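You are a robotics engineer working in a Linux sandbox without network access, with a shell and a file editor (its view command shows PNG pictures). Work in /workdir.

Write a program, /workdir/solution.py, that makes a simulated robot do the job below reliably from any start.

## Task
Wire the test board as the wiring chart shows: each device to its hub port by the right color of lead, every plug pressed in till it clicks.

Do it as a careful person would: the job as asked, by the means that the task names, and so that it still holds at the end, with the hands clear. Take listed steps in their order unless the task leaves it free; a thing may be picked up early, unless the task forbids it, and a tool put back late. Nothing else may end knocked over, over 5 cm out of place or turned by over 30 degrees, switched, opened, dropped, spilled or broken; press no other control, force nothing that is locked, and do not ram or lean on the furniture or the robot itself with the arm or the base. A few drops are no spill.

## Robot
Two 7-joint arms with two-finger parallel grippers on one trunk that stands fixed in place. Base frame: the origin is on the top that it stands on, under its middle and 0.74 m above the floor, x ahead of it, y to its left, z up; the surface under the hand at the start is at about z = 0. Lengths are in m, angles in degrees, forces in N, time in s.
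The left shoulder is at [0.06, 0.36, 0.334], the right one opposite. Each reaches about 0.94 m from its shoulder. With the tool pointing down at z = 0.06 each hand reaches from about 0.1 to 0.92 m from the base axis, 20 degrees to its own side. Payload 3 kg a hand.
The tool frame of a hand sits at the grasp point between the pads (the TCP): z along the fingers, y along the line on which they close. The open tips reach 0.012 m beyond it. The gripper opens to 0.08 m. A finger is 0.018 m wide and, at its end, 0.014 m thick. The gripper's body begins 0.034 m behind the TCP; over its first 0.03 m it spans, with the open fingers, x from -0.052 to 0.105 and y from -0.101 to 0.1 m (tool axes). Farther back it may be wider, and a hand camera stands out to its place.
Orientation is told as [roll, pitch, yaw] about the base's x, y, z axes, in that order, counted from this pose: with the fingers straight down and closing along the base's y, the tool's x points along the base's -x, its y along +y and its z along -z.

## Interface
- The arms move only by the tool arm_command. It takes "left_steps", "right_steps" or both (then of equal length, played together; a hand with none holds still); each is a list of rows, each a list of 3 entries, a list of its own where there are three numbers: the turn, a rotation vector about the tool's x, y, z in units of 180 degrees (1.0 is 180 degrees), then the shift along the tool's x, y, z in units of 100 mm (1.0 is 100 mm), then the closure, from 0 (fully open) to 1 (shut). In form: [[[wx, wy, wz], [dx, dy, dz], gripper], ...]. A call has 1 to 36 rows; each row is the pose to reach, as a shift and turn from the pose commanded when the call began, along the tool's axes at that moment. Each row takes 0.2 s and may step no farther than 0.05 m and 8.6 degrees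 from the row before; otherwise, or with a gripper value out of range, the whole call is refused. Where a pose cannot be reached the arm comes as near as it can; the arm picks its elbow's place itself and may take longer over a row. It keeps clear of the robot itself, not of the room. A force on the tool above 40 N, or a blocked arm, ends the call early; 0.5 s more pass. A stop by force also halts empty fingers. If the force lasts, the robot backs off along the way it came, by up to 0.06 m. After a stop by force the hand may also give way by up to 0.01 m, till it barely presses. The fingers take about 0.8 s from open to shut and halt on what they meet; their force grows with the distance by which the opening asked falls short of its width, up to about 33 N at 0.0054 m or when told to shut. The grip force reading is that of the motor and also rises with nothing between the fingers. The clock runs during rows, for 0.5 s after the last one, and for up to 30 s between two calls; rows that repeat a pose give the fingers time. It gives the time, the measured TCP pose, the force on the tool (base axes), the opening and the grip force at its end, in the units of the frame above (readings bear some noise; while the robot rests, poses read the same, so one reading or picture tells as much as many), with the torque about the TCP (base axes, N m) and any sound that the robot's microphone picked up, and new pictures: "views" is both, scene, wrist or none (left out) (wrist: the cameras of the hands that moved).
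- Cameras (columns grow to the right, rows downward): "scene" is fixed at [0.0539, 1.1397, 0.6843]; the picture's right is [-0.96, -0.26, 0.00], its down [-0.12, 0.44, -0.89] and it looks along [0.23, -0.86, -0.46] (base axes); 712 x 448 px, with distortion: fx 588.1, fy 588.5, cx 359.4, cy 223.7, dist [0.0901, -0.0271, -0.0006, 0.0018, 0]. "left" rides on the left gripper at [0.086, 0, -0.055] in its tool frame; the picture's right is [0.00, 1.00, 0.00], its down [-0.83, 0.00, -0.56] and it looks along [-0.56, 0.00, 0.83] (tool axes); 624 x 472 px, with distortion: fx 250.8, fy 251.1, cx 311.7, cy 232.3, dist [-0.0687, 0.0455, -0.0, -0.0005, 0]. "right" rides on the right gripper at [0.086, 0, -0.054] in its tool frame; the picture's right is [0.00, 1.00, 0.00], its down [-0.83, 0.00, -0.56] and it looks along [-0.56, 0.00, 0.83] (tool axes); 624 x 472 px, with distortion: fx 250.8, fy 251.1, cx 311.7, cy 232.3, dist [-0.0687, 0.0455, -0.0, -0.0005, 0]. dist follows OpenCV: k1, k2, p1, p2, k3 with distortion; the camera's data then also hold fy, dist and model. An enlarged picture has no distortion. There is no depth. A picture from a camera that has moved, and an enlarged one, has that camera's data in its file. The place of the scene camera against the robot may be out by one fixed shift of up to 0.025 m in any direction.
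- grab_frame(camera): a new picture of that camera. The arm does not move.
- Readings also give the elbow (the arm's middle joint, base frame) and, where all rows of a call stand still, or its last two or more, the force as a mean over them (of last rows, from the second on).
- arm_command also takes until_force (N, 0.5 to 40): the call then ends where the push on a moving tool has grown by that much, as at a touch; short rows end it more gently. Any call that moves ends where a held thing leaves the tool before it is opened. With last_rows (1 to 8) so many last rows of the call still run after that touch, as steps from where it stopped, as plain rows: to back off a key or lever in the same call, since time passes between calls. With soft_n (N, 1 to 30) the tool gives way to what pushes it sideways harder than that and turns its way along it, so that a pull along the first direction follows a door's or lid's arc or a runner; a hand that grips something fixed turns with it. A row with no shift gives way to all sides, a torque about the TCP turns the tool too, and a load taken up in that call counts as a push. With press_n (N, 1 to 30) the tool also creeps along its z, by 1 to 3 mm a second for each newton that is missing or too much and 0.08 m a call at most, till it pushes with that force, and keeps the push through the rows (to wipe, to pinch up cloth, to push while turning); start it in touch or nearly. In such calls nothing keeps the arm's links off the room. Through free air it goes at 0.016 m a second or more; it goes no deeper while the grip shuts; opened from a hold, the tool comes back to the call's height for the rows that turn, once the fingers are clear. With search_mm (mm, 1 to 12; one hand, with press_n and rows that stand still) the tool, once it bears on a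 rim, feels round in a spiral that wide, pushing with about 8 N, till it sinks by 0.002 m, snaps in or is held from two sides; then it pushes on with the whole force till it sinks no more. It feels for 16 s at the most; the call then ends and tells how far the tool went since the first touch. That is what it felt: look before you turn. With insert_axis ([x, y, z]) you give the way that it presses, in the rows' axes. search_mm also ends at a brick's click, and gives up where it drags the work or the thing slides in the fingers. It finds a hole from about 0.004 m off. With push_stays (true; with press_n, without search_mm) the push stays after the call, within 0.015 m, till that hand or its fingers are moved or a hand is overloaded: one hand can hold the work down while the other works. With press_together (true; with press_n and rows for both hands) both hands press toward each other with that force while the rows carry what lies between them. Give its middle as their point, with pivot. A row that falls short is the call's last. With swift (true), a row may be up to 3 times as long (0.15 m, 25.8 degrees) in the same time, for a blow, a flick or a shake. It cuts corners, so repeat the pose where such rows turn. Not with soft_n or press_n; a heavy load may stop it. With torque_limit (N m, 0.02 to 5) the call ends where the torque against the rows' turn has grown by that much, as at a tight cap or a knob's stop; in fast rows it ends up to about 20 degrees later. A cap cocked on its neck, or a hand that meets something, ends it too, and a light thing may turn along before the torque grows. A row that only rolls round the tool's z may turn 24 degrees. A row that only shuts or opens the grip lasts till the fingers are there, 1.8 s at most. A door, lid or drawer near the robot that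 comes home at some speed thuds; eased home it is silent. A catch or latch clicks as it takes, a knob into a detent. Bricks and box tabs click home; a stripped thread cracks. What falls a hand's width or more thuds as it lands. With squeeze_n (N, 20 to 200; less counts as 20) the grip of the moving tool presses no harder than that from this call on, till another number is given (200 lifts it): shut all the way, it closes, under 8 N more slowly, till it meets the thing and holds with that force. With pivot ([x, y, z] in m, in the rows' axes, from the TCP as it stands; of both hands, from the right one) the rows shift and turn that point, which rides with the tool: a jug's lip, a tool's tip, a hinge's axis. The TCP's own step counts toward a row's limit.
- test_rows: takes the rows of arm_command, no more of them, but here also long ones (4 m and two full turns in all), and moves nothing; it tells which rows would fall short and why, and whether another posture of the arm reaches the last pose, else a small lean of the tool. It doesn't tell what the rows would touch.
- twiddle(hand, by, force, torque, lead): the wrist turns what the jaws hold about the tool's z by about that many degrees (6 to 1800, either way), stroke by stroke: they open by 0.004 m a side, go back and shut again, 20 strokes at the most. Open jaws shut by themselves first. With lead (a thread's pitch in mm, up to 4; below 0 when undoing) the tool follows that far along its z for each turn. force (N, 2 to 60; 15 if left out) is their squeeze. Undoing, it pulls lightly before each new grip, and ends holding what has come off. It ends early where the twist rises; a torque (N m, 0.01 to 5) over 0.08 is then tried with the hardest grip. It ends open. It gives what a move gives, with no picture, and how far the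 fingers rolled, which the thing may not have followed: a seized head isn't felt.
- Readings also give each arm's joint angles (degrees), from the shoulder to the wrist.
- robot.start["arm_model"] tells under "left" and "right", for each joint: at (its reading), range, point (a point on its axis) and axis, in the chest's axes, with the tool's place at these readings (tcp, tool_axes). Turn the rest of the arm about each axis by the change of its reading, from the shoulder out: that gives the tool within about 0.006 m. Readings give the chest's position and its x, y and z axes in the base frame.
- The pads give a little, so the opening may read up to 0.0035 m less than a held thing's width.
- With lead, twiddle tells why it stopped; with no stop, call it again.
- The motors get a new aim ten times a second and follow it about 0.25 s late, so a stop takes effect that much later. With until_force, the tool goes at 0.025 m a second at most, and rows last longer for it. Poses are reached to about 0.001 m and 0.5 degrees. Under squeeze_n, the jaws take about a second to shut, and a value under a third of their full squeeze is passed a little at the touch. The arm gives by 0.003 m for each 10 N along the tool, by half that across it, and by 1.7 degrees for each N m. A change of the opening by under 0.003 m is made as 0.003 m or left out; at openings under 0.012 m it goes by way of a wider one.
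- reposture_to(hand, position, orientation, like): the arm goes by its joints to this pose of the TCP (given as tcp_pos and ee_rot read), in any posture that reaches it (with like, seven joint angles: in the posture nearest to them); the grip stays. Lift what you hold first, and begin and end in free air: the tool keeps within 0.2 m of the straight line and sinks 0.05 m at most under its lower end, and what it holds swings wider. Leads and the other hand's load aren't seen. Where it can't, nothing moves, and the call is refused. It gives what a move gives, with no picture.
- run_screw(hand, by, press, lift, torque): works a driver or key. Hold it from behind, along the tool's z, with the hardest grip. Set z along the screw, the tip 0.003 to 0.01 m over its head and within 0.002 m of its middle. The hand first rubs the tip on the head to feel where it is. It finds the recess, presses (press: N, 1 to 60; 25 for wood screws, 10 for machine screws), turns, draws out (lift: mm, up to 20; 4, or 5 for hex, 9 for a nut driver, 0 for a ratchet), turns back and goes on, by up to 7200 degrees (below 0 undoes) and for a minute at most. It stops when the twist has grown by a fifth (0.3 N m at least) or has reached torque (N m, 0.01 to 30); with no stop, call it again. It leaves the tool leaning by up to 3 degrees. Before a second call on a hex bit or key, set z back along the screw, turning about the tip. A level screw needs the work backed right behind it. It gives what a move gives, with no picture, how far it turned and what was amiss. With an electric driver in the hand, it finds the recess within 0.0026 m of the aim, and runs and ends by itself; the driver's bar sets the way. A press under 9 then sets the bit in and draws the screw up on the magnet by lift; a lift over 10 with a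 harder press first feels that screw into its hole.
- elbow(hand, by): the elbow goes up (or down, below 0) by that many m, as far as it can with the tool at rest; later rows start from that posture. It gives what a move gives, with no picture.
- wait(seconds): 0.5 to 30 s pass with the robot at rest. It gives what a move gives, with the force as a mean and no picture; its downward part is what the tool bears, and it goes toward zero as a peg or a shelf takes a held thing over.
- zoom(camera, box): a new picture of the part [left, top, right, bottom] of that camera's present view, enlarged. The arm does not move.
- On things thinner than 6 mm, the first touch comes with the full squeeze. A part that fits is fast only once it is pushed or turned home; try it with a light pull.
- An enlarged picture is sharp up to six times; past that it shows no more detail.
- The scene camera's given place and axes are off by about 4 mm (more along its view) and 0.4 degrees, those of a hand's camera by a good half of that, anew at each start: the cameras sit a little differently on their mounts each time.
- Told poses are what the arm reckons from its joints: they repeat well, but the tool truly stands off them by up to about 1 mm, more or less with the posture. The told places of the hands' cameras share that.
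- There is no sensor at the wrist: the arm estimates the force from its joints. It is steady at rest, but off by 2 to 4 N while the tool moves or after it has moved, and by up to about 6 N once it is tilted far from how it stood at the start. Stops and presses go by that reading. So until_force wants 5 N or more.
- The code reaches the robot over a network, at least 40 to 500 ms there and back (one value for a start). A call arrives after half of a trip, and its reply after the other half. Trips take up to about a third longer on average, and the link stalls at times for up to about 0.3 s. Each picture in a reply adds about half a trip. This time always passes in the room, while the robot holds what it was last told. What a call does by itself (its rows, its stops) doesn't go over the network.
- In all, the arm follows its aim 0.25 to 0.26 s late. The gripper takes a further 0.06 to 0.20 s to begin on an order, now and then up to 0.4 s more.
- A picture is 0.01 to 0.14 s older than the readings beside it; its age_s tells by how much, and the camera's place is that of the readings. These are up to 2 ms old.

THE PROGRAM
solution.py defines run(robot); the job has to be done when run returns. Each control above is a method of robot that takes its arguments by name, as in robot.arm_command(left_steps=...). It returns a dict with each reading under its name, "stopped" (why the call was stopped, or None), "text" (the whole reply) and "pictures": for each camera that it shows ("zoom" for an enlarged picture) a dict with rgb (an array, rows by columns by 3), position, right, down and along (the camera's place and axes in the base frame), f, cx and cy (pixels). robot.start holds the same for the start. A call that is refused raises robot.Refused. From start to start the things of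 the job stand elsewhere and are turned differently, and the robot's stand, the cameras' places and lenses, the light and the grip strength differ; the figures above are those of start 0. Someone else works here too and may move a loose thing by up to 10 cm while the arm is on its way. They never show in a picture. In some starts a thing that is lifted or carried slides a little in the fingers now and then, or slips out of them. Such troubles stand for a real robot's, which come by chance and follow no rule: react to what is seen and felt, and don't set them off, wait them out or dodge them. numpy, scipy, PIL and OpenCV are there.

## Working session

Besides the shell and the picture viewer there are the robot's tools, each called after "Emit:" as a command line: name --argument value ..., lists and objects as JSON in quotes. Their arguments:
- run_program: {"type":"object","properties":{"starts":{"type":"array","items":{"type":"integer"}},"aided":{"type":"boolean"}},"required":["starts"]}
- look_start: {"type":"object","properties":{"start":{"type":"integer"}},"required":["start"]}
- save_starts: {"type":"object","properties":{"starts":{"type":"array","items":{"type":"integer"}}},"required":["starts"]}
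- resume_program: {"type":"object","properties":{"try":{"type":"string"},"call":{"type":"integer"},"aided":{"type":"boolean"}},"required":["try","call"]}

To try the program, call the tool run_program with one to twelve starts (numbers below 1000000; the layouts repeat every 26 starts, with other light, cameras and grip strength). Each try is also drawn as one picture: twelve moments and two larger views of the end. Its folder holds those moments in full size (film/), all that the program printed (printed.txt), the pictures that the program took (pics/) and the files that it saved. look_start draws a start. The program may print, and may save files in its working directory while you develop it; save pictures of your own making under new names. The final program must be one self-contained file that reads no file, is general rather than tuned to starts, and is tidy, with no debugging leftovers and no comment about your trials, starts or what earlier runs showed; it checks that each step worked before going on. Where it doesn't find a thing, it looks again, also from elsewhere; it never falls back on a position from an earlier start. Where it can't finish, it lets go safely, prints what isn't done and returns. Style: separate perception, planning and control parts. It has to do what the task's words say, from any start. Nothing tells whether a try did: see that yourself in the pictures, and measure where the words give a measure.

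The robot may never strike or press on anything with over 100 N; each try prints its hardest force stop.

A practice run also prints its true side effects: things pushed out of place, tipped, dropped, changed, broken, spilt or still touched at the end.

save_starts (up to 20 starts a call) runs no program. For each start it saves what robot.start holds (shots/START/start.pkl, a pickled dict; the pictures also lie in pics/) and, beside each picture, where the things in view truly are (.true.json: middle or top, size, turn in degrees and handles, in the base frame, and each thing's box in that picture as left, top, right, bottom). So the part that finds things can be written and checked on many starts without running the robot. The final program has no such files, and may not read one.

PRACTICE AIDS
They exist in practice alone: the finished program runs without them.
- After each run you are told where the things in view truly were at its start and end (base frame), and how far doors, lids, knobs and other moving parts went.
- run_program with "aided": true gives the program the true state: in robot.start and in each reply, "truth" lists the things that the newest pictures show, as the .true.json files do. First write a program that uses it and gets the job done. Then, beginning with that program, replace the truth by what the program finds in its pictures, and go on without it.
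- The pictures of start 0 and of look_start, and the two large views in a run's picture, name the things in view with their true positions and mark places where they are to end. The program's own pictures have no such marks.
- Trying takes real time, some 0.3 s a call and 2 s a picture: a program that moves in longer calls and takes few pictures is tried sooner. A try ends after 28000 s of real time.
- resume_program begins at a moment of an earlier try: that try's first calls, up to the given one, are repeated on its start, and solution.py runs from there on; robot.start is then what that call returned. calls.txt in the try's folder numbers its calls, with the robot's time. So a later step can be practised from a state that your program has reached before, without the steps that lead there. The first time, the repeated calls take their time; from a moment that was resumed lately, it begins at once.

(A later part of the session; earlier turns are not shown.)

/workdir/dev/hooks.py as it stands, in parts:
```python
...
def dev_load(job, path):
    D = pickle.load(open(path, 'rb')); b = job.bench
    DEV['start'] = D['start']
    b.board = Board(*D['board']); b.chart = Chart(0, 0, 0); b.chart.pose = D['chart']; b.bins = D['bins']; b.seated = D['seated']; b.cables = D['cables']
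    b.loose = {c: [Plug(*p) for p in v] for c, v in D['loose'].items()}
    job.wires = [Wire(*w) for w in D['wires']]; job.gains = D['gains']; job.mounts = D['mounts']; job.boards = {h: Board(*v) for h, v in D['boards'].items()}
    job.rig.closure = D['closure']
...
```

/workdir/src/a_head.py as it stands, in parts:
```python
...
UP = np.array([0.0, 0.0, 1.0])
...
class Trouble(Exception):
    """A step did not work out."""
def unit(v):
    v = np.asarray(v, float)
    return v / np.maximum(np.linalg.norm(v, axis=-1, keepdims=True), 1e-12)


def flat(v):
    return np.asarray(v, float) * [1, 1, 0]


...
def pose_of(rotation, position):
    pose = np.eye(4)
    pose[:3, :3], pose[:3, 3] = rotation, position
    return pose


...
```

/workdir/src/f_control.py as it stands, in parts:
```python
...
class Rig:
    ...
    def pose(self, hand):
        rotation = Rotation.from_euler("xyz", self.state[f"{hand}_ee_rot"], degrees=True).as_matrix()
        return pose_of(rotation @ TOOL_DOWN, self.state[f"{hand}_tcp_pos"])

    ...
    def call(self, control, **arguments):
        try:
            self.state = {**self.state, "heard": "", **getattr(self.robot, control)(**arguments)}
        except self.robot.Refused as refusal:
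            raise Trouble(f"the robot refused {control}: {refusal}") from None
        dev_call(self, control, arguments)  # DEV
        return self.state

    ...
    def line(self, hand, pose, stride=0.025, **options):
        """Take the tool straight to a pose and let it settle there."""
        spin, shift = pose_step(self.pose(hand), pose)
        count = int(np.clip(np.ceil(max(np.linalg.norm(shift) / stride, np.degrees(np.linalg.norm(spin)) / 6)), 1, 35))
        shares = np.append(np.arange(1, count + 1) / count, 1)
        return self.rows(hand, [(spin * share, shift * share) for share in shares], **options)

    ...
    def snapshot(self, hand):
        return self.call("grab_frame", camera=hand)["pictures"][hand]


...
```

```bash
cd /workdir && cat src/f_control.py; cat dev/hooks.py dev/lay.py dev/build.py dev/main_x.py dev/main_full.py dev/main_survey.py
```

```text
# ======================================================================================
# Control
# ======================================================================================

class Rig:
    """The robot's calls, in terms of poses and finger openings."""

    def __init__(self, robot):
        self.robot = robot
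        self.state = robot.start
        self.closure = {hand: 1 - WIDE / 0.08 for hand in HANDS}

    def pose(self, hand):
        rotation = Rotation.from_euler("xyz", self.state[f"{hand}_ee_rot"], degrees=True).as_matrix()
        return pose_of(rotation @ TOOL_DOWN, self.state[f"{hand}_tcp_pos"])

    def joints(self, hand):
        return np.array(self.state[f"{hand}_joint angles"], float)

    def holds(self, hand):
        return self.closure[hand] == 1 and self.state[f"{hand}_finger_gap"] > 0.008

    def call(self, control, **arguments):
        try:
            self.state = {**self.state, "heard": "", **getattr(self.robot, control)(**arguments)}
        except self.robot.Refused as refusal:
            raise Trouble(f"the robot refused {control}: {refusal}") from None
        dev_call(self, control, arguments)  # DEV
        return self.state

    def rows(self, hand, steps, **options):
        """Play (rotation vector, shift) steps, counted from where the tool is."""
        rows = [[(spin / np.pi).tolist(), (shift * 10).tolist(), float(self.closure[hand])] for spin, shift in steps]
        return self.call("arm_command", **{f"{hand}_steps": rows}, **options)

    def line(self, hand, pose, stride=0.025, **options):
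        """Take the tool straight to a pose and let it settle there."""
        spin, shift = pose_step(self.pose(hand), pose)
        count = int(np.clip(np.ceil(max(np.linalg.norm(shift) / stride, np.degrees(np.linalg.norm(spin)) / 6)), 1, 35))
        shares = np.append(np.arange(1, count + 1) / count, 1)
        return self.rows(hand, [(spin * share, shift * share) for share in shares], **options)

    def stay(self, hand, count=2, **options):
        return self.rows(hand, [(np.zeros(3), np.zeros(3))] * count, **options)

    def set_fingers(self, hand, opening):
        closure = 1 - opening / 0.08
        if closure != self.closure[hand]:
            self.closure[hand] = closure
            self.stay(hand, 3)

    def glide(self, hand, poses):
        """Take the tool through poses that lie close together."""
        for first in range(0, len(poses), 20):
            part = list(poses[first:first + 20])
            if self.rows(hand, [pose_step(self.pose(hand), pose) for pose in part + part[-1:]])["stopped"]:
                break

    def reposture(self, hand, pose, joints):
        """Go to a posture by the joints.  Tells whether the robot took the order."""
        angles = Rotation.from_matrix(pose[:3, :3] @ TOOL_DOWN).as_euler("xyz", degrees=True)
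        try:
            self.call("reposture_to", hand=hand, position=pose[:3, 3].tolist(), orientation=angles.tolist(), like=joints.tolist())
        except Trouble:
            dev_note("refused", joints.round())  # DEV
            return False
        return True

    def wait(self, seconds):
        self.call("wait", seconds=seconds)

    def snapshot(self, hand):
        return self.call("grab_frame", camera=hand)["pictures"][hand]


class Job:
    """Surveys the bench, then connects one plug after the other."""

    def __init__(self, robot):
        self.rig = Rig(robot)
        self.bench = Bench()
        self.planner = Planner(robot.start, self.bench)
        self.gains, self.mounts = {}, {hand: np.eye(4) for hand in HANDS}
        self.boards = {}  # the board's pose as each arm reckons it
        self.wires = []
        self.setbacks = {colour: 0 for colour in LEAD_HUES}

    # ---- moving ----------------------------------------------------------------------

    def is_at(self, hand, joints):
        spin, shift = pose_step(self.rig.pose(hand), self.planner.arms[hand].tool(joints))
        return np.abs(joints - self.rig.joints(hand)).max() < 8 and np.linalg.norm(shift) < 0.003 and np.linalg.norm(spin) < 0.02

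    def follow(self, hand, postures):
        arm, holding = self.planner.arms[hand], self.rig.holds(hand)
        for joints in postures:
            pose = arm.tool(joints)
            if not self.rig.reposture(hand, pose, joints):
                self.rig.glide(hand, arm.sweep(self.rig.joints(hand), joints))
            stopped = self.rig.state["stopped"]
            if holding and not self.rig.holds(hand):
                raise Trouble(f"the plug slipped out of the {hand} hand")
            if stopped or np.linalg.norm(self.rig.pose(hand)[:3, 3] - pose[:3, 3]) > 0.01:
                raise Trouble(f"the {hand} arm did not get through: {stopped}")

    def travel(self, hand, joints, load=None):
        if not self.is_at(hand, joints):
            self.follow(hand, self.planner.route(hand, self.rig.joints(hand), joints, self.rig.joints(OTHER[hand]), load))

    def park(self, hand):
        self.travel(hand, PARKED)

    def move_straight(self, hand, pose, **options):
        stopped = self.rig.line(hand, pose, **options)["stopped"]
        spin, shift = pose_step(self.rig.pose(hand), pose)
        if np.linalg.norm(shift) > 0.004 or np.linalg.norm(spin) > 0.05:
            raise Trouble(f"the {hand} hand fell short of its aim: {stopped}")

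    def go_and_look(self, hand, poses, costs=0.0):
        """Go to the best of the poses that can be reached, and take a picture."""
        now, other = self.rig.joints(hand), self.rig.joints(OTHER[hand])
        reaches = self.planner.reaches(hand, poses, costs, least=0.025, other=other)
        if not reaches:
            raise Trouble(f"the {hand} hand cannot get to where it should look from")
        self.travel(hand, min(reaches, key=lambda reach: reach.cost + np.abs(reach.joints - now).max() / 100).joints)
        return self.look(hand)

    # ---- looking ---------------------------------------------------------------------

    def look(self, hand):
        self.rig.wait(0.5)
        data = self.rig.snapshot(hand)
        if hand not in self.gains:
            self.gains[hand] = white_balance(Picture(data))
        fingers = carried(self.rig.pose(hand)[None], finger_balls(self.rig.state[f"{hand}_finger_gap"]))[0]
        other = self.planner.shape(OTHER[hand], self.rig.joints(OTHER[hand]))[0]
        blockers = np.vstack([fingers, other] + [arm.foot for arm in self.planner.arms.values()])
        picture = Picture(data, self.gains[hand], self.mounts[hand], blockers)
        dev_picture(self, hand, picture, data)  # DEV
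        return picture

    def overview(self, hand, ahead=0.0, inward=0.0):
        """A picture of one half of the bench."""
        side = 1 if hand == "left" else -1
        return self.go_and_look(hand, pose_of(turn([0, 1, 0], 15) @ TOOL_DOWN, [0.38 + ahead, side * (0.27 - inward), 0.42]))

    def survey(self):
        """Find the board and the chart, read the chart and calibrate the hands' cameras."""
        for hand in HANDS:
            pose = self.rig.pose(hand)
            self.move_straight(hand, shifted(pose, [-0.03, 0.0, max(0.42 - pose[2, 3], 0.0)]))
        for hand in HANDS:
            self.park(OTHER[hand])
            board = self.locate_board(hand)
            if not self.wires:
                self.locate_chart(hand)
            self.calibrate_camera(hand, board)
        self.find_leads()

    def locate_board(self, hand):
        for ahead, inward in ((-0.03, 0.27), (0.0, 0.1), (0.05, 0.37), (0.1, 0.2)):
            board = find_board(self.overview(hand, ahead, inward))
            if board is not None:
                self.bench.board = self.bench.board or board
                return board
        raise Trouble("the test board is not to be seen")

    def locate_chart(self, hand):
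        y = self.bench.board.middle[1]
        for position, pitch in (((0.36, y, 0.4), -15), ((0.38, y - 0.12, 0.45), -10), ((0.38, y + 0.12, 0.45), -10),
                                ((0.33, y, 0.5), -20)):
            picture = self.go_and_look(hand, pose_of(turn([0, 1, 0], pitch) @ TOOL_DOWN, position))
            chart = find_chart(picture)
            wires = chart and read_chart(picture, chart)
            if wires:
                self.bench.chart, self.wires = chart, wires
                return
        raise Trouble("the wiring chart cannot be read")

    def calibrate_camera(self, hand, board):
        side, sightings = 1 if hand == "left" else -1, []
        for yaw, height in ((0, 0.17), (-100, 0.15), (-190, 0.17), (30, 0.2), (-60, 0.13)):
            poses = [pose_of(turn(UP, side * yaw) @ TOOL_DOWN, flat(board.middle) + [ahead, 0, height]) for ahead in (0, 0.03)]
            picture = self.go_and_look(hand, poses, [0, 1])
            rings = find_rings(picture, board if sightings else find_board(picture) or board)
            if len(rings) < 6:
                continue
            sightings.append((picture, rings))
            board, self.mounts[hand], misses = calibrate(sightings, board)
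            dev_note("calibrate", hand, board.pose[:3, 3], board.yaw, len(rings), np.median(misses), misses.max(), self.mounts[hand][:3, 3])  # DEV
            if len(sightings) >= 3 and np.median(misses) < 1.5:
                self.boards[hand] = self.bench.board = board
                return
        raise Trouble(f"the {hand} camera does not make out the sockets")

    def missing(self, colour):
        """How many plugs of a lead are neither seated nor known to lie somewhere."""
        return 2 - list(self.bench.seated.values()).count(colour) - len(self.bench.loose[colour])

    def find_leads(self, colours=tuple(LEAD_HUES)):
        """Look over the bench till all loose plugs of these leads are found."""
        for colour in colours:
            self.bench.loose[colour] = []
        for ahead, inward in ((0.0, 0.0), (-0.05, 0.25), (0.0, -0.2), (0.12, 0.0)):
            for hand in HANDS[::-1]:
                if ahead or inward:
                    self.park(OTHER[hand])
                picture = self.overview(hand, ahead, inward)
                note_bins(self.bench, picture)
                note_leads(self.bench, picture, self.rig.pose(hand)[:3, 3], 0.33)
            if not any(self.missing(colour) for colour in colours):
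                return

    # ---- handling a plug -------------------------------------------------------------

    def approach(self, grasp, colour, plug, any_way=False):
        """Go over a plug and look again, till the grasp that was planned suits what is seen."""
        hand = grasp.hand
        for _ in range(4):
            self.rig.set_fingers(hand, grasp.opening)
            self.travel(hand, grasp.ready)
            far = self.look(hand)
            note_leads(self.bench, far, plug.middle, 0.16)
            plug = min(self.bench.loose[colour], key=lambda seen: np.linalg.norm(seen.middle - plug.middle), default=None)
            options = [] if plug is None else self.planner.grasps(hand, colour, plug, any_way)
            if not options:
                raise Trouble(f"the {colour} plug is not where the {hand} hand can pick it up")
            here = self.rig.joints(hand)
            grasp = min(options, key=lambda option: option.cost + np.abs(option.ready - here).max() / 20)
            if np.abs(grasp.ready - here).max() > 15 or not far.shows(plug.middle, 100):
                continue
            self.rig.set_fingers(hand, grasp.opening)
            self.move_straight(hand, backed_off(grasp.pose, 0.045))
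            near = self.look(hand)
            views = [(picture, picture.lead_tint(colour)) for picture in (far, near)]
            seen = fit_plug(views, plug, UP, (0.003, 0.01, 0.01, 5, 20))
            dev_plug(self, "near", colour, seen)  # DEV
            if seen.match > 0.6 and np.linalg.norm(seen.middle - plug.middle) < 0.012:
                self.bench.loose[colour] = [seen if known is plug else known for known in self.bench.loose[colour]]
                options = self.planner.grasps(hand, colour, seen, any_way)
                options = [option for option in options if np.abs(option.joints - grasp.joints).max() < 20]
                if options:
                    return options[0], seen
            self.move_straight(hand, backed_off(grasp.pose, PICK_STANDOFF))
        raise Trouble(f"the {colour} plug could not be made out well enough")

    def pick(self, grasp, colour, plug, any_way=False):
        """Pick a plug up.  Returns the grasp, and the plug in the hand's axes."""
        hand = grasp.hand
        self.park(OTHER[hand])
        grasp, plug = self.approach(grasp, colour, plug, any_way)
        self.rig.set_fingers(hand, grasp.opening)
        self.move_straight(hand, backed_off(grasp.pose, 0.02))
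        self.move_straight(hand, grasp.pose, stride=0.005, until_force=9)
        self.rig.set_fingers(hand, 0.0)
        held = plug.seen_from(self.rig.pose(hand))
        self.bench.loose[colour] = [other for other in self.bench.loose[colour] if other is not plug]
        if self.rig.holds(hand):
            self.move_straight(hand, backed_off(grasp.pose, 0.07))
        if not self.rig.holds(hand):
            raise Trouble(f"the {hand} hand did not get hold of the {colour} plug")
        return grasp, self.measure_held(hand, colour, between_pads(held, NUT_GRIP))

    def measure_held(self, hand, colour, expected, second_view=None):
        """The plug in a hand, in that hand's axes."""
        pictures = [self.look(hand)] + ([] if second_view is None else [second_view])
        pose = self.rig.pose(hand)
        plug = fit_held_plug(pictures, colour, expected.placed(pose), pose)
        dev_plug(self, "held " + hand, colour, plug, pose)  # DEV
        if plug.match < 0.5:
            raise Trouble(f"the {colour} plug cannot be made out in the {hand} hand")
        return plug.seen_from(pose)

    def hand_over(self, giver, colour, load):
        """Pass the plug to the other hand.  Returns it in that hand's axes."""
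        taker = OTHER[giver]
        self.rig.set_fingers(taker, WIDE)
        for _ in range(3):
            self.park(taker)
            pairs = self.planner.handovers(giver, self.rig.joints(giver), load)
            if not pairs:
                raise Trouble(f"the hands cannot meet with the {colour} plug")
            giving, taking = pairs[0]
            self.travel(giver, giving.joints, load)
            self.travel(taker, taking.ready)
            load.plug = self.measure_held(giver, colour, load.plug, self.look(taker))
            plug = load.plug.placed(self.rig.pose(giver))
            pose = taking_pose(plug, self.rig.pose(giver))
            if angle_between(pose[:3, 2], taking.pose[:3, 2]) < 15:
                break
        else:
            raise Trouble(f"the {colour} plug keeps turning in the {giver} hand")
        self.move_straight(taker, backed_off(pose, 0.045))
        self.move_straight(taker, pose, stride=0.01, until_force=10)
        self.rig.set_fingers(taker, 0.0)
< truncated lines 298-299 >
...ble(f"the {taker} hand missed the {colour} plug")
        self.rig.set_fingers(giver, WIDE)
        self.move_straight(giver, backed_off(self.rig.pose(giver), 0.08))
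        held = self.measure_held(taker, colour, between_pads(plug.seen_from(self.rig.pose(taker)), BODY_GRIP), self.look(giver))
        self.park(giver)
        return held

    def aim(self, hand, colour, hole, side, held):
        """Bring the pin right over the hole.  Returns the tool's pose for the seated plug."""
        seat = self.bench.seated_plug(hole)
        seat.tip = self.boards[hand].holes[hole] - PIN_LENGTH * UP
        for _ in range(3):
            self.move_straight(hand, shifted(pose_for(held, seat, side), (PIN_LENGTH + 0.022) * UP))
            before, held = held, self.measure_held(hand, colour, held)
            if angle_between(before.axis, held.axis) < 5 and np.linalg.norm(before.tip - held.tip) < 0.004:
                break
        return pose_for(held, seat, side), held

    def press_in(self, hand, seat):
        """Feel for the hole and press the plug home.  Tells whether it clicked."""
        def height():
            return self.rig.pose(hand)[2, 3] - seat[2, 3]

        def clicked():
            return any(sound in str(self.rig.state["heard"]) for sound in ("snap", "click"))

        self.move_straight(hand, shifted(seat, (PIN_LENGTH + 0.005) * UP))
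        self.rig.line(hand, shifted(seat, -0.002 * UP), stride=0.003, until_force=6)
        dev_note("touch", height())  # DEV
        if not clicked() and height() > 0.008:
            self.rig.stay(hand, 3, press_n=15, search_mm=5, insert_axis=(-seat[2, :3]).tolist())
            dev_note("searched", height(), self.rig.pose(hand)[:3, 3] - seat[:3, 3])  # DEV
        for depth in (0.006, 0.009):
            if clicked() or height() > 0.008:
                break
            self.rig.line(hand, shifted(self.rig.pose(hand), -(height() + depth) * UP), stride=0.003)
            dev_note("pressed", height(), self.rig.state[hand + "_force"], self.rig.state.get("heard"))  # DEV
        return clicked()

    def insert(self, insertion, colour, hole, held):
        hand = insertion.hand
        for _ in range(3):
            seat, held = self.aim(hand, colour, hole, insertion.pose[:3, 0], held)
            if self.press_in(hand, seat):
                self.bench.seated[hole] = colour
                self.rig.set_fingers(hand, NARROW)
                self.move_straight(hand, backed_off(self.rig.pose(hand), 0.1))
                return
            self.move_straight(hand, shifted(self.rig.pose(hand), 0.025 * UP))
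        raise Trouble(f"the {colour} plug does not click in")

    def connect_first_end(self, grasp, colour, plug, hole):
        """Put one plug of a lead into its hole and lay the other one down near it."""
        giver, taker = grasp.hand, OTHER[grasp.hand]
        spots = self.planner.landing_spots(colour, hole)
        grasp, held = self.pick(grasp, colour, plug)
        self.bench.loose[colour], self.bench.cables[colour] = [], np.zeros((0, 3))
        lifts = self.planner.lifts(giver, grasp, held)
        if not lifts:
            raise Trouble(f"there is no room to lift the {colour} lead")
        self.travel(giver, lifts[0].joints, Load(held))
        held = self.hand_over(giver, colour, Load(held, hanging=True))
        landings = self.planner.landings(taker, hole, spots, held)
        if not landings:
            raise Trouble(f"there is no way to bring the {colour} lead to its port")
        _, path, insertion = landings[0]
        self.travel(taker, path[0], Load(held, hanging=True))
        self.rig.wait(3)
        self.follow(taker, path[1:])
        self.insert(insertion, colour, hole, held)
        spot = flat(self.planner.arms[taker].tool(path[0])[:3, 3])
        poses = [pose_of(insertion.pose[:3, :3], flat(insertion.pose[:3, 3]) * share + spot * (1 - share) + height * UP)
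                 for share, height in product((0.3, 0.7), (0.24, 0.32))]
        note_leads(self.bench, self.go_and_look(taker, poses, [0, 1, 1, 2]), insertion.pose[:3, 3], 0.3)

    def connect_second_end(self, grasp, colour, plug, hole, seated_hole):
        """Put the other plug of a lead into its hole."""
        giver, taker = grasp.hand, OTHER[grasp.hand]
        anchor = self.bench.cable_exit(seated_hole)
        _, held = self.pick(grasp, colour, plug)
        self.bench.cables[colour] = np.zeros((0, 3))
        held = self.hand_over(giver, colour, Load(held, anchor=anchor))
        insertions = self.planner.insertions(taker, hole, anchor, held)
        if not insertions:
            raise Trouble(f"there is no way to bring the {colour} plug to its device")
        self.travel(taker, insertions[0].ready, Load(held, anchor=anchor))
        self.insert(insertions[0], colour, hole, held)

    # ---- the whole job ---------------------------------------------------------------

    def open_holes(self, wire):
        holes = (self.bench.board.port_hole(wire.port), self.bench.board.device_hole(wire.device))
        return [hole for hole in holes if hole not in self.bench.seated]

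    def next_step(self):
        """The cheapest plug to go on with; a lead that is begun comes first."""
        steps = []
        begun = [wire for wire in self.wires if len(self.open_holes(wire)) == 1 and self.setbacks[wire.colour] < 3]
        for wire in begun or [wire for wire in self.wires if self.open_holes(wire)]:
            hole = self.open_holes(wire)[0]
            for hand in HANDS:
                toward = self.bench.board.middle if hole >= len(Board.PORTS) else self.bench.board.holes[hole] - [1, 0, 0]
                insertions = self.planner.insertions(OTHER[hand], hole, toward)
                for plug in self.bench.loose[wire.colour] if insertions else []:
                    in_the_way = plug.middle[0] < 0.24 and abs(plug.middle[1]) < 0.3
                    for grasp in self.planner.grasps(hand, wire.colour, plug)[:1]:
                        cost = grasp.cost + insertions[0].cost + 5 * self.setbacks[wire.colour] - 4 * in_the_way
                        steps.append((cost, wire, plug, grasp))
        dev_note("steps", ['%.1f %s %s %s' % (s[0], s[1].colour, s[3].hand, s[2].middle[:2].round(3)) for s in sorted(steps, key=lambda s: s[0])[:4]])  # DEV
        return min(steps, key=lambda step: step[0], default=None)

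    def wire_up(self):
        while any(self.open_holes(wire) for wire in self.wires):
            step = self.next_step()
            if step is None:
                raise Trouble("no plug can be picked up")
            _, wire, plug, grasp = step
            holes = self.open_holes(wire)
            if len(holes) == 2:
                self.connect_first_end(grasp, wire.colour, plug, holes[0])
            else:
                seated_hole = next(hole for hole, colour in self.bench.seated.items() if colour == wire.colour)
                self.connect_second_end(grasp, wire.colour, plug, holes[0], seated_hole)


def run(robot):
    job = Job(robot)
    try:
        dev_main(job)  # DEV
        job.survey()
        job.wire_up()
    except Trouble as trouble:
        print("Not done:", trouble)
    dev_end(job)  # DEV


import pickle, time as _time, os, json
np.set_printoptions(precision=4, suppress=True, linewidth=200)
DEV = dict(n=0, pics=[], truth=[], t0=_time.process_time(), log=open('log.txt', 'w'), job=None)
def dev_log(*a):
    print(*a, file=DEV['log'], flush=True)
def dev_note(*a):
    dev_log('   ', *[round(x, 4) if isinstance(x, float) else x for x in a])
def dev_call(rig, control, arguments):
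    DEV['n'] += 1
    s = rig.state
    if 'truth' in s and s.get('pictures'):
        t = s['truth']; DEV['truth'] = t['things'] if isinstance(t, dict) else t
    if control in ('wait', 'grab_frame', 'zoom'): return
    h = arguments.get('hand') or ('left' if 'left_steps' in arguments else 'right')
    extra = [l for l in s['text'].split('\n') if l.strip() and not l.startswith(('left_', 'right_', 'chest', 'time', 'left joints', 'right joints'))]
    opts = {k: v for k, v in arguments.items() if k in ('until_force', 'press_n', 'search_mm')}
    dev_log(DEV['n'], 't%.0f' % s['time'], control[:3], h[0], s[h + '_tcp_pos'], [round(v) for v in s[h + '_joint angles']], 'F', s[h + '_force'], 'gap', s[h + '_finger_gap'], opts or '', s['stopped'] or '', ' '.join(extra)[:200])
def dev_picture(job, hand, picture, data):
    k = len(DEV['pics'])
    cv2.imwrite('p%03d.png' % k, data['rgb'][:, :, ::-1])
    DEV['pics'].append(dict(data={a: b for a, b in data.items() if a != 'rgb'}, hand=hand, gains=job.gains[hand], mount=job.mounts[hand], pose=job.rig.pose(hand), blockers=picture.blockers, truth=DEV['truth'], call=DEV['n']))
    dev_log('    pic', k, hand, 'call', DEV['n'])
def dev_plug(job, tag, colour, plug, pose=None):
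    txt = ''
    ts = [t for t in DEV['truth'] if t['name'] == colour + ' plug']
    if ts:
        t = min(ts, key=lambda t: np.linalg.norm(t['centre'] - plug.at(0.0265)))
        txt = 'err %s tilt %s/%.1f' % (((plug.at(0.0265) - t['centre']) * 1000).round(1), t.get('tilt'), angle_between(plug.axis, -UP))
    p = plug if pose is None else plug.seen_from(pose)
    dev_log('   ', tag, colour, 'm%.2f' % plug.match, 'tip', (p.tip * 1000).round(1), 'axis', p.axis.round(3), txt)
def dev_dump(job, name):
    b = job.bench
    pickle.dump(dict(board=(b.board.pose[:3, 3], b.board.yaw), chart=b.chart.pose, bins=b.bins, seated=dict(b.seated), cables=dict(b.cables),
        loose={c: [(p.tip, p.axis, p.match) for p in v] for c, v in b.loose.items()}, wires=[(w.colour, w.device, w.port) for w in job.wires],
        gains=job.gains, mounts=job.mounts, boards={h: (x.pose[:3, 3], x.yaw) for h, x in job.boards.items()}, closure=dict(job.rig.closure),
        start={k: v for k, v in DEV['start'].items() if k != 'pictures'}), open(name, 'wb'))
def dev_end(job):
    pickle.dump(DEV['pics'], open('pics.pkl', 'wb'))
    try: dev_dump(job, 'bench.pkl')
    except Exception as e: dev_log('no dump', e)
    print('calls', DEV['n'], 'pics', len(DEV['pics']), 'cpu %.0f' % (_time.process_time() - DEV['t0']), 'seated', len(job.bench.seated))
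def dev_load(job, path):
    D = pickle.load(open(path, 'rb')); b = job.bench
    DEV['start'] = D['start']
    b.board = Board(*D['board']); b.chart = Chart(0, 0, 0); b.chart.pose = D['chart']; b.bins = D['bins']; b.seated = D['seated']; b.cables = D['cables']
    b.loose = {c: [Plug(*p) for p in v] for c, v in D['loose'].items()}
    job.wires = [Wire(*w) for w in D['wires']]; job.gains = D['gains']; job.mounts = D['mounts']; job.boards = {h: Board(*v) for h, v in D['boards'].items()}
    job.rig.closure = D['closure']
_run = run
def run(robot):
    if 'arm_model' not in robot.start:
        robot.start = {**pickle.load(open('/workdir/shots/0/start.pkl', 'rb')), **robot.start}
    _run(robot)
import sys,pickle,json,time,glob
exec(''.join(open(f).read() for f in sorted(glob.glob('/workdir/src/[a-e]_*.py'))))
np.set_printoptions(precision=3,suppress=True,linewidth=170)
def layout(i):
    s=pickle.load(open(f'/workdir/shots/{i}/start.pkl','rb'))
    T=[]
    for c in ('scene','left','right'):
        for t in json.load(open(f'/workdir/shots/{i}/pics/000_{c}.true.json'))['things']:
            if not any(u['name']==t['name'] and u.get('centre')==t.get('centre') for u in T): T.append(t)
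    return s,T
def rundir(prefix): return sorted(glob.glob('/workdir/runs/'+prefix+'*'),key=lambda d:(d[:17],len(d)))[-1] if prefix!='last' else sorted(glob.glob('/workdir/runs/*'))[-1]
def load_pic(d,k):
    m=pickle.load(open(d+'/pics.pkl','rb'))[k]; data=dict(m['data'],rgb=cv2.imread(d+'/p%03d.png'%k)[:,:,::-1])
    p=Picture(data,m['gains'],m['mount'],m['blockers']); p.meta=m; return p
def load_bench(d,name='bench.pkl'):
    D=pickle.load(open(d+'/'+name,'rb')); b=Bench(); b.board=Board(*D['board']); b.chart=Chart(0,0,0); b.chart.pose=D['chart']; b.bins=D['bins']; b.seated=D['seated']; b.cables=D['cables']
    b.loose={c:[Plug(*p) for p in v] for c,v in D['loose'].items()}
    return b,D
import sys, glob
src = ''.join(open(f).read() for f in sorted(glob.glob('/workdir/src/[a-z]_*.py')))
mode = sys.argv[1]
if mode == 'final':
    src = ''.join(l for l in src.splitlines(True) if not l.rstrip().endswith('# DEV'))
else:
    src += open('/workdir/dev/hooks.py').read() + open(f'/workdir/dev/main_{mode}.py').read()
compile(src, 'solution.py', 'exec')
open('/workdir/solution.py', 'w').write(src)
print(len(src.splitlines()), 'lines')
def dev_main(job):
    dev_load(job, '/workdir/runs/015_start8/bench.pkl')
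    rig = job.rig; rig.closure['left'] = 1
    def show(r):
        t = r.get('truth'); t = t['things'] if isinstance(t, dict) else t
        print('%.1f' % rig.state['time'], rig.pose('left')[:3, 3].round(3), [(x['centre'], x['tilt'], x['yaw']) for x in sorted([x for x in t if x['name'] == 'green plug'], key=lambda x: x['centre'][2])[:1]])
    show(rig.call('grab_frame', camera='left'))
    start = rig.pose('left'); end = np.array([0.258, -0.079, 0]); over = flat(start[:3, 3]) - end
    for share, z in ((1, 0.3), (1, 0.278), (0.85, 0.27), (0.7, 0.255), (0.5, 0.23), (0.35, 0.205), (0.1, 0.16), (0, 0.12), (0, 0.085)):
        show(rig.line('left', pose_of(start[:3, :3], end + share * over + z * UP), stride=0.012))
    raise Trouble('end')
def dev_main(job):
    DEV['start'] = job.rig.robot.start
def dev_main(job):
    DEV['start'] = job.rig.robot.start
    job.survey()
    dev_log({c: [(p.middle.round(3), round(p.match, 2)) for p in v] for c, v in job.bench.loose.items()})
    raise Trouble('stop; missing %s' % [c for c in LEAD_HUES if job.missing(c)])
```

View /workdir/start0/pics/000_scene.png

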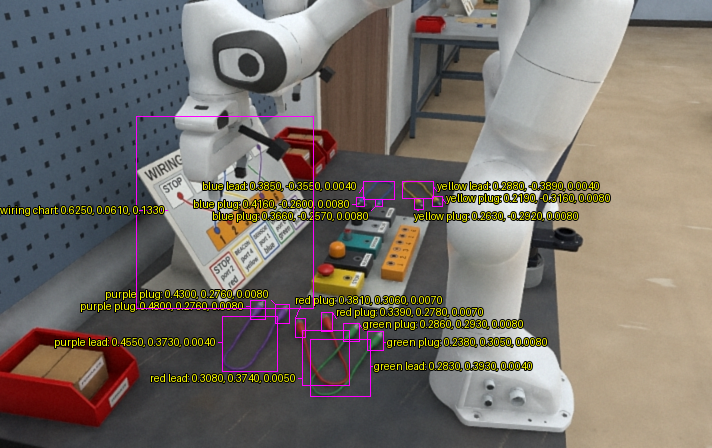

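```bash
cd /workdir && ls runs | tail -8; ls runs/015_start8 | head -50; tail -50 runs/015_start8/log.txt | cut -c1-220
```

```text
012_start7
012_start8
012_start9
013_start8
014_start8
015_start8
016_start8
017_start8
bench.pkl
calls.txt
film
film.png
log.txt
p000.png
p001.png
p002.png
p003.png
p004.png
p005.png
p006.png
p007.png
p008.png
p009.png
p010.png
p011.png
p012.png
p013.png
p014.png
p015.png
p016.png
p017.png
p018.png
p019.png
p020.png
pics
pics.pkl
printed.txt
solution.py
    near green m0.91 tip [256.6 230.    6.8] axis [ 0.137 -0.99  -0.023] err [-0.1  1.2 -0.6] tilt 90/88.7
53 t83 arm r [0.2554, 0.2412, 0.0338] [53, 43, 20, 106, -23, 35, -11] F [1.3, 1.4, 1.7] gap 0.036   
54 t84 arm r [0.2549, 0.2413, 0.013] [54, 46, 18, 105, -24, 33, -10] F [1.3, 0.0, 2.7] gap 0.036 {'until_force': 9}  
55 t86 arm r [0.2549, 0.2413, 0.0128] [54, 46, 18, 105, -24, 33, -10] F [1.2, 0.1, 2.7] gap 0.0136   
56 t87 arm r [0.2553, 0.2409, 0.084] [51, 37, 22, 108, -21, 39, -12] F [1.7, 1.1, 1.8] gap 0.0136   
    pic 13 right call 58
    held right green m0.75 tip [ 9.6 -0.   7.1] axis [ 0.998 -0.002  0.067] err [ 0.   2.6 -0.4] tilt 90/86.2
59 t93 rep r [0.3333, 0.2412, 0.2674] [44, 25, 26, 97, -13, 61, -23] F [0.9, 0.6, 1.2] gap 0.0136   
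60 t94 rep r [0.2549, 0.2408, 0.4102] [46, 14, 30, 90, -8, 77, -21] F [1.4, -1.2, 0.6] gap 0.0136   
61 t97 rep r [0.3202, 0.0593, 0.4802] [57, -32, 1, 143, 11, 28, -15] F [2.5, 1.3, 1.8] gap 0.0136   
62 t100 rep l [0.3286, 0.2552, 0.5493] [-2, -47, 0, 132, 32, 101, 48] F [-1.4, 0.5, 0.5] gap 0.0357   
63 t102 rep l [0.3505, 0.1249, 0.5416] [15, -34, 0, 128, 45, 95, 80] F [0.3, 2.1, -2.0] gap 0.0357   
    pic 14 left call 65
    pic 15 right call 67
    held right green m0.76 tip [13.8  0.4  3.7] axis [ 0.999 -0.004 -0.038] err [-1.  -0.7 -0.9] tilt 49/51.1
68 t109 arm l [0.3432, 0.1097, 0.5182] [16, -35, 0, 134, 50, 91, 78] F [-0.3, 1.8, -1.1] gap 0.0357   
69 t112 arm l [0.3278, 0.0786, 0.4909] [17, -36, 4, 138, 54, 86, 77] F [-0.8, 4.5, 0.9] gap 0.0357 {'until_force': 10}  
70 t113 arm l [0.3279, 0.0784, 0.4912] [17, -36, 4, 138, 54, 86, 77] F [1.8, 2.4, 1.3] gap 0.0143   
71 t115 arm r [0.3202, 0.0596, 0.4799] [57, -32, 1, 143, 11, 28, -15] F [2.3, 0.0, 3.2] gap 0.0357   
72 t116 arm r [0.2976, 0.0116, 0.5404] [56, -42, 0, 142, 10, 40, -14] F [2.2, -0.9, 2.0] gap 0.0357   
    pic 16 right call 74
    pic 17 left call 76
    held left green m0.84 tip [ 0.7  0.9 36.2] axis [-0.014  0.002  1.   ] err [-1.2 -0.9  0.5] tilt 49/50.5
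77 t122 rep r [0.3412, -0.4196, 0.5617] [-14, -53, 0, 132, 2, 90, -32] F [2.5, -0.5, 5.5] gap 0.0357   
78 t124 rep r [0.2726, -0.5886, 0.5703] [-45, -40, -2, 120, -1, 100, -44] F [0.1, 0.5, 2.3] gap 0.0357   
79 t128 rep l [0.1804, -0.1019, 0.4044] [70, -14, 2, 123, 10, 72, -39] F [-0.3, 1.6, -1.2] gap 0.0143   
80 t129 rep l [0.1469, -0.1431, 0.385] [74, -8, 6, 120, 0, 69, -70] F [-1.8, 3.3, -0.7] gap 0.0143   
82 t134 rep l [0.1466, -0.1434, 0.3304] [74, -6, 6, 126, 0, 61, -70] F [-1.1, 0.6, -1.0] gap 0.0143   
83 t134 rep l [0.1801, -0.124, 0.305] [72, -6, 4, 130, 0, 57, -74] F [-1.3, 2.1, -1.3] gap 0.0143   
84 t135 rep l [0.2188, -0.1017, 0.2494] [69, -4, 2, 136, -1, 48, -78] F [-0.3, 1.9, -3.1] gap 0.0143   
85 t136 rep l [0.2461, -0.0857, 0.1801] [66, 3, 1, 140, -2, 37, -82] F [-2.6, 2.5, -1.7] gap 0.0143   
86 t138 rep l [0.2579, -0.079, 0.1196] [65, 11, 1, 141, -2, 28, -83] F [-2.3, 0.5, -0.8] gap 0.0143   
87 t139 arm l [0.2576, -0.0806, 0.0923] [65, 15, 1, 140, -3, 24, -82] F [-0.2, 1.9, -0.6] gap 0.0143   
    pic 18 left call 89
    held left green m0.91 tip [-3.4  0.4 36.7] axis [-0.049  0.004  0.999] err [-2.1 -1.8 -1.8] tilt 1/1.9
90 t141 arm l [0.26, -0.0792, 0.0925] [66, 15, 0, 140, -6, 24, -80] F [-2.3, 0.3, -1.0] gap 0.0143   
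    pic 19 left call 92
    held left green m0.91 tip [-3.9  0.5 37.6] axis [-0.023  0.001  1.   ] err [-2.2 -3.  -2.7] tilt 1/1.2
93 t144 arm l [0.262, -0.0791, 0.0755] [65, 18, 0, 140, -4, 23, -81] F [-1.2, 0.2, -0.9] gap 0.0143   
94 t145 arm l [0.2623, -0.0791, 0.0693] [65, 19, 0, 140, -5, 22, -80] F [-1.4, 2.0, 0.4] gap 0.0143 {'until_force': 6} stopped in row 4 (left hand): the force on the tool changed by as much as was asked; the commanded po
    touch 0.0083
95 t150 arm l [0.2605, -0.0807, 0.0627] [64, 20, 1, 139, -5, 21, -80] F [-0.2, 0.4, -0.3] gap 0.0143 {'press_n': 15, 'search_mm': 5} stopped in row 3 (left hand): it sank and bears again, or is held from two sides; the c
    searched 0.0017 [-0.0012 -0.0021  0.0017]
96 t152 arm l [0.2603, -0.081, 0.0583] [64, 21, 1, 139, -5, 20, -80] F [-2.1, 5.4, 9.8] gap 0.0143   heard: snap
    pressed -0.0027 [-2.1, 5.4, 9.8] snap
97 t153 arm l [0.2603, -0.0809, 0.0586] [64, 21, 1, 139, -5, 20, -80] F [-0.3, 1.9, 1.0] gap 0.0242   
98 t155 arm l [0.2583, -0.0821, 0.1548] [62, 7, 4, 140, -3, 34, -82] F [-0.8, 0.4, -0.8] gap 0.0242   
99 t156 rep l [0.1794, -0.1241, 0.2407] [67, -1, 9, 134, -1, 47, -73] F [-1.4, 0.8, -2.3] gap 0.0242   
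    pic 20 left call 101
    steps []
```

View /workdir/runs/015_start8/film.png

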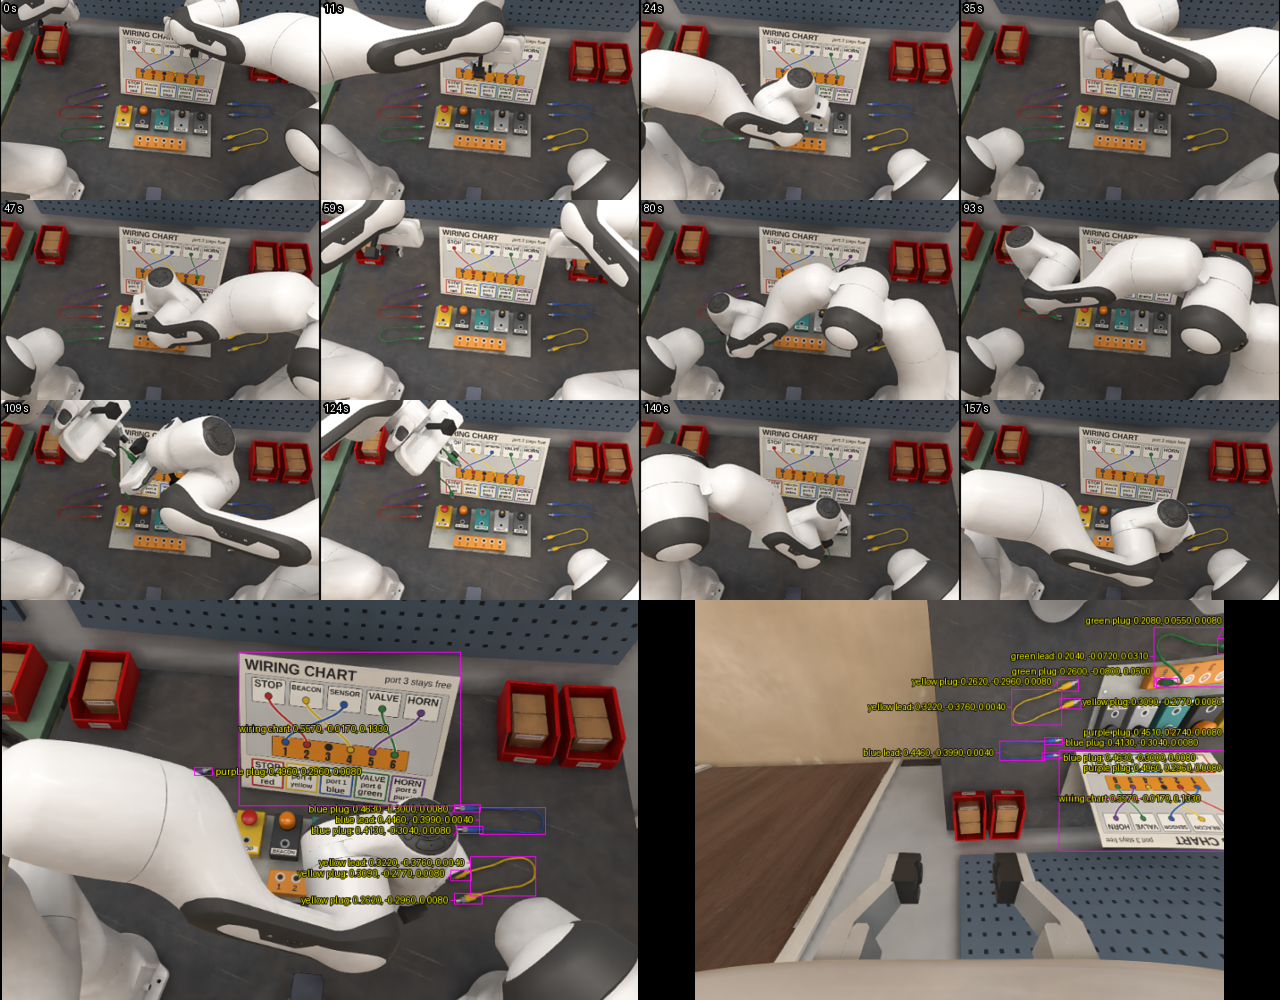

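```bash
cd /workdir && cat > dev/main_x.py <<'EOF'
def dev_main(job):
    dev_load(job, '/workdir/runs/015_start8/bench.pkl')
    rig = job.rig; rig.closure['left'] = 1
    def show(r):
        t = r.get('truth'); t = t['things'] if isinstance(t, dict) else t
        print('%.1f' % rig.state['time'], rig.pose('left')[:3, 3].round(3), [(x['centre'], x['tilt'], x['yaw']) for x in sorted([x for x in t if x['name'] == 'green plug'], key=lambda x: x['centre'][2])[:1]])
    show(rig.call('grab_frame', camera='left'))
    start = rig.pose('left'); end = np.array([0.258, -0.079, 0]); u = unit(end - flat(start[:3, 3]))
    for d, z in ((0, 0.32), (0, 0.295), (0.01, 0.284), (0.03, 0.279), (0.05, 0.275), (0.075, 0.267), (0.1, 0.255), (0.14, 0.225), (0.175, 0.18), (0.18, 0.14), (0.128, 0.12), (0.128, 0.085)):
        show(rig.line('left', pose_of(start[:3, :3], flat(start[:3, 3]) + d * u + z * UP), stride=0.012))
    raise Trouble('end')
EOF
python3 dev/build.py x
```

```text
1578 lines
```

Emit:
resume_program --try "015_start8" --call 80 --aided true

```text
start 8: the program ran to its end; ended at 147 s after 13 calls; force stops 0; side effects: tb green lead a is still touched; tb green lead is still touched; picture: runs/018_start8/film.png
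truly, at the start (base frame, m): red lead middle [0.362, 0.384, 0.004]; red plug middle [0.347, 0.285, 0.008], turned -175.0 degrees; red plug middle [0.397, 0.29, 0.008], turned 6.0 degrees; yellow lead middle [0.322, -0.376, 0.004]; yellow plug middle [0.262, -0.296, 0.008], turned 22.0 degrees; yellow plug middle [0.309, -0.277, 0.008], turned -158.0 degrees; blue lead middle [0.446, -0.399, 0.004]; blue plug middle [0.413, -0.304, 0.008], turned -176.0 degrees; blue plug middle [0.463, -0.3, 0.008], turned 5.0 degrees; green lead middle [0.264, 0.354, 0.004]; green plug middle [0.253, 0.255, 0.008], turned -172.0 degrees; green plug middle [0.303, 0.262, 0.008], turned 8.0 degrees; purple lead middle [0.432, 0.373, 0.004]; purple plug middle [0.451, 0.274, 0.008], turned 26.0 degrees; purple plug middle [0.496, 0.296, 0.008], turned -154.0 degrees; wiring chart middle [0.557, -0.017, 0.133], turned -92.0 degrees
truly, at the end (base frame, m): red lead middle [0.362, 0.384, 0.004]; yellow lead middle [0.322, -0.376, 0.004]; yellow plug middle [0.262, -0.296, 0.008], turned 22.0 degrees; yellow plug middle [0.309, -0.277, 0.008], turned -158.0 degrees; blue lead middle [0.446, -0.399, 0.004]; blue plug middle [0.413, -0.304, 0.008], turned -176.0 degrees; blue plug middle [0.463, -0.3, 0.008], turned 5.0 degrees; green lead middle [0.169, -0.055, 0.051]; green plug middle [0.256, -0.079, 0.075], turned -150.0 degrees; green plug middle [0.071, 0.057, 0.012], turned 22.0 degrees; purple plug middle [0.451, 0.274, 0.008], turned 26.0 degrees; purple plug middle [0.496, 0.296, 0.008], turned -154.0 degrees; wiring chart middle [0.557, -0.017, 0.133], turned -92.0 degrees
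128.9 [ 0.146 -0.144  0.385] [([0.095, -0.158, 0.131], 3, 18.0)]
131.0 [ 0.147 -0.144  0.32 ] [([0.096, -0.168, 0.067], 3, 19.0)]
132.3 [ 0.147 -0.144  0.294] [([0.094, -0.167, 0.041], 4, 19.0)]
133.5 [ 0.156 -0.138  0.284] [([0.116, -0.157, 0.03], 2, 19.0)]
134.7 [ 0.172 -0.129  0.28 ] [([0.141, -0.137, 0.027], 3, 13.0)]
135.8 [ 0.19  -0.118  0.275] [([0.118, -0.141, 0.027], 3, 17.0)]
137.2 [ 0.211 -0.106  0.267] [([0.146, -0.138, 0.027], 1, 11.0)]
138.6 [ 0.233 -0.094  0.255] [([0.135, -0.134, 0.027], 1, 7.0)]
140.4 [ 0.268 -0.073  0.225] [([0.197, -0.091, 0.022], 41, 20.0)]
142.1 [ 0.297 -0.056  0.18 ] [([0.187, -0.081, 0.012], 73, 51.0)]
143.7 [ 0.302 -0.053  0.14 ] [([0.116, -0.015, 0.012], 72, 50.0)]
145.5 [ 0.257 -0.08   0.12 ] [([0.097, 0.018, 0.012], 73, 24.0)]
146.8 [ 0.257 -0.079  0.084] [([0.071, 0.058, 0.012], 73, 21.0)]
Not done: end
calls 13 pics 0 cpu 0 seated 1
```

```bash
cd /workdir && ls runs/018_start8/film | head -20; python3 - <<'EOF'
import cv2,glob,numpy as np
fs=sorted(glob.glob('runs/018_start8/film/*'))
ims=[cv2.imread(f) for f in fs]
print([i.shape for i in ims])
EOF
```

```text
00_127s.png
01_127s.png
02_135s.png
03_135s.png
04_135s.png
05_135s.png
06_142s.png
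07_142s.png
08_142s.png
09_142s.png
10_147s.png
11_147s.png
[(400, 640, 3), (400, 640, 3), (400, 640, 3), (400, 640, 3), (400, 640, 3), (400, 640, 3), (400, 640, 3), (400, 640, 3), (400, 640, 3), (400, 640, 3), (400, 640, 3), (400, 640, 3)]
```

View /workdir/runs/018_start8/film.png

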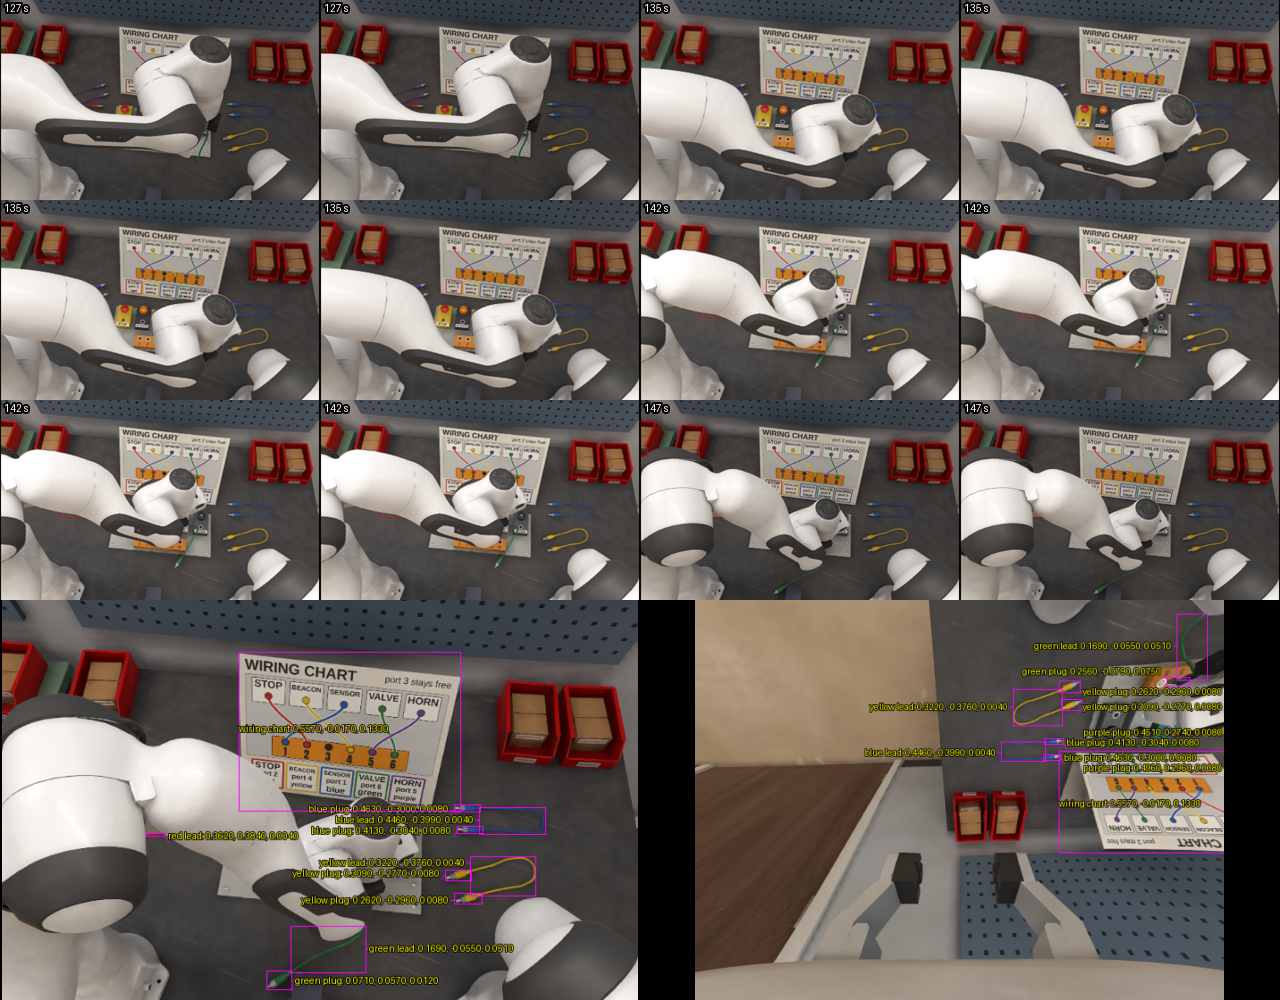

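```bash
cd /workdir && tail -4 runs/018_start8/calls.txt | cut -c1-150; cat > dev/main_x.py <<'EOF'
def dev_main(job):
    dev_load(job, '/workdir/runs/015_start8/bench.pkl')
    rig = job.rig; rig.closure['left'] = 1
    def show(r):
        t = r.get('truth'); t = t['things'] if isinstance(t, dict) else t
        print('%.1f' % rig.state['time'], rig.pose('left')[:3, 3].round(3), [(x['centre'], x['tilt'], x['yaw']) for x in sorted([x for x in t if x['name'] == 'green plug'], key=lambda x: x['centre'][2])[:1]])
    r = rig.call('grab_frame', camera='left'); show(r)
    print([x for x in (r['truth']['things'] if isinstance(r['truth'], dict) else r['truth']) if 'green' in x['name']])
    start = rig.pose('left'); end = np.array([0.258, -0.079, 0]); u = unit(end - flat(start[:3, 3]))
    k = 0
    for d, z in ((0, 0.30), (0.05, 0.275), (0.1, 0.255), (0.14, 0.225), (0.175, 0.18), (0.18, 0.14)):
        show(rig.line('left', pose_of(start[:3, :3], flat(start[:3, 3]) + d * u + z * UP), stride=0.02))
        if z < 0.2:
            for i in range(6): show(rig.call('wait', seconds=0.5))
            cv2.imwrite('x%d.png' % k, rig.snapshot('left')['rgb'][:, :, ::-1]); k += 1
    raise Trouble('end')
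EOF
python3 dev/build.py x
```

```text
90 142.1 s arm_command
91 143.7 s arm_command
92 145.5 s arm_command
93 146.8 s arm_command
1583 lines
```

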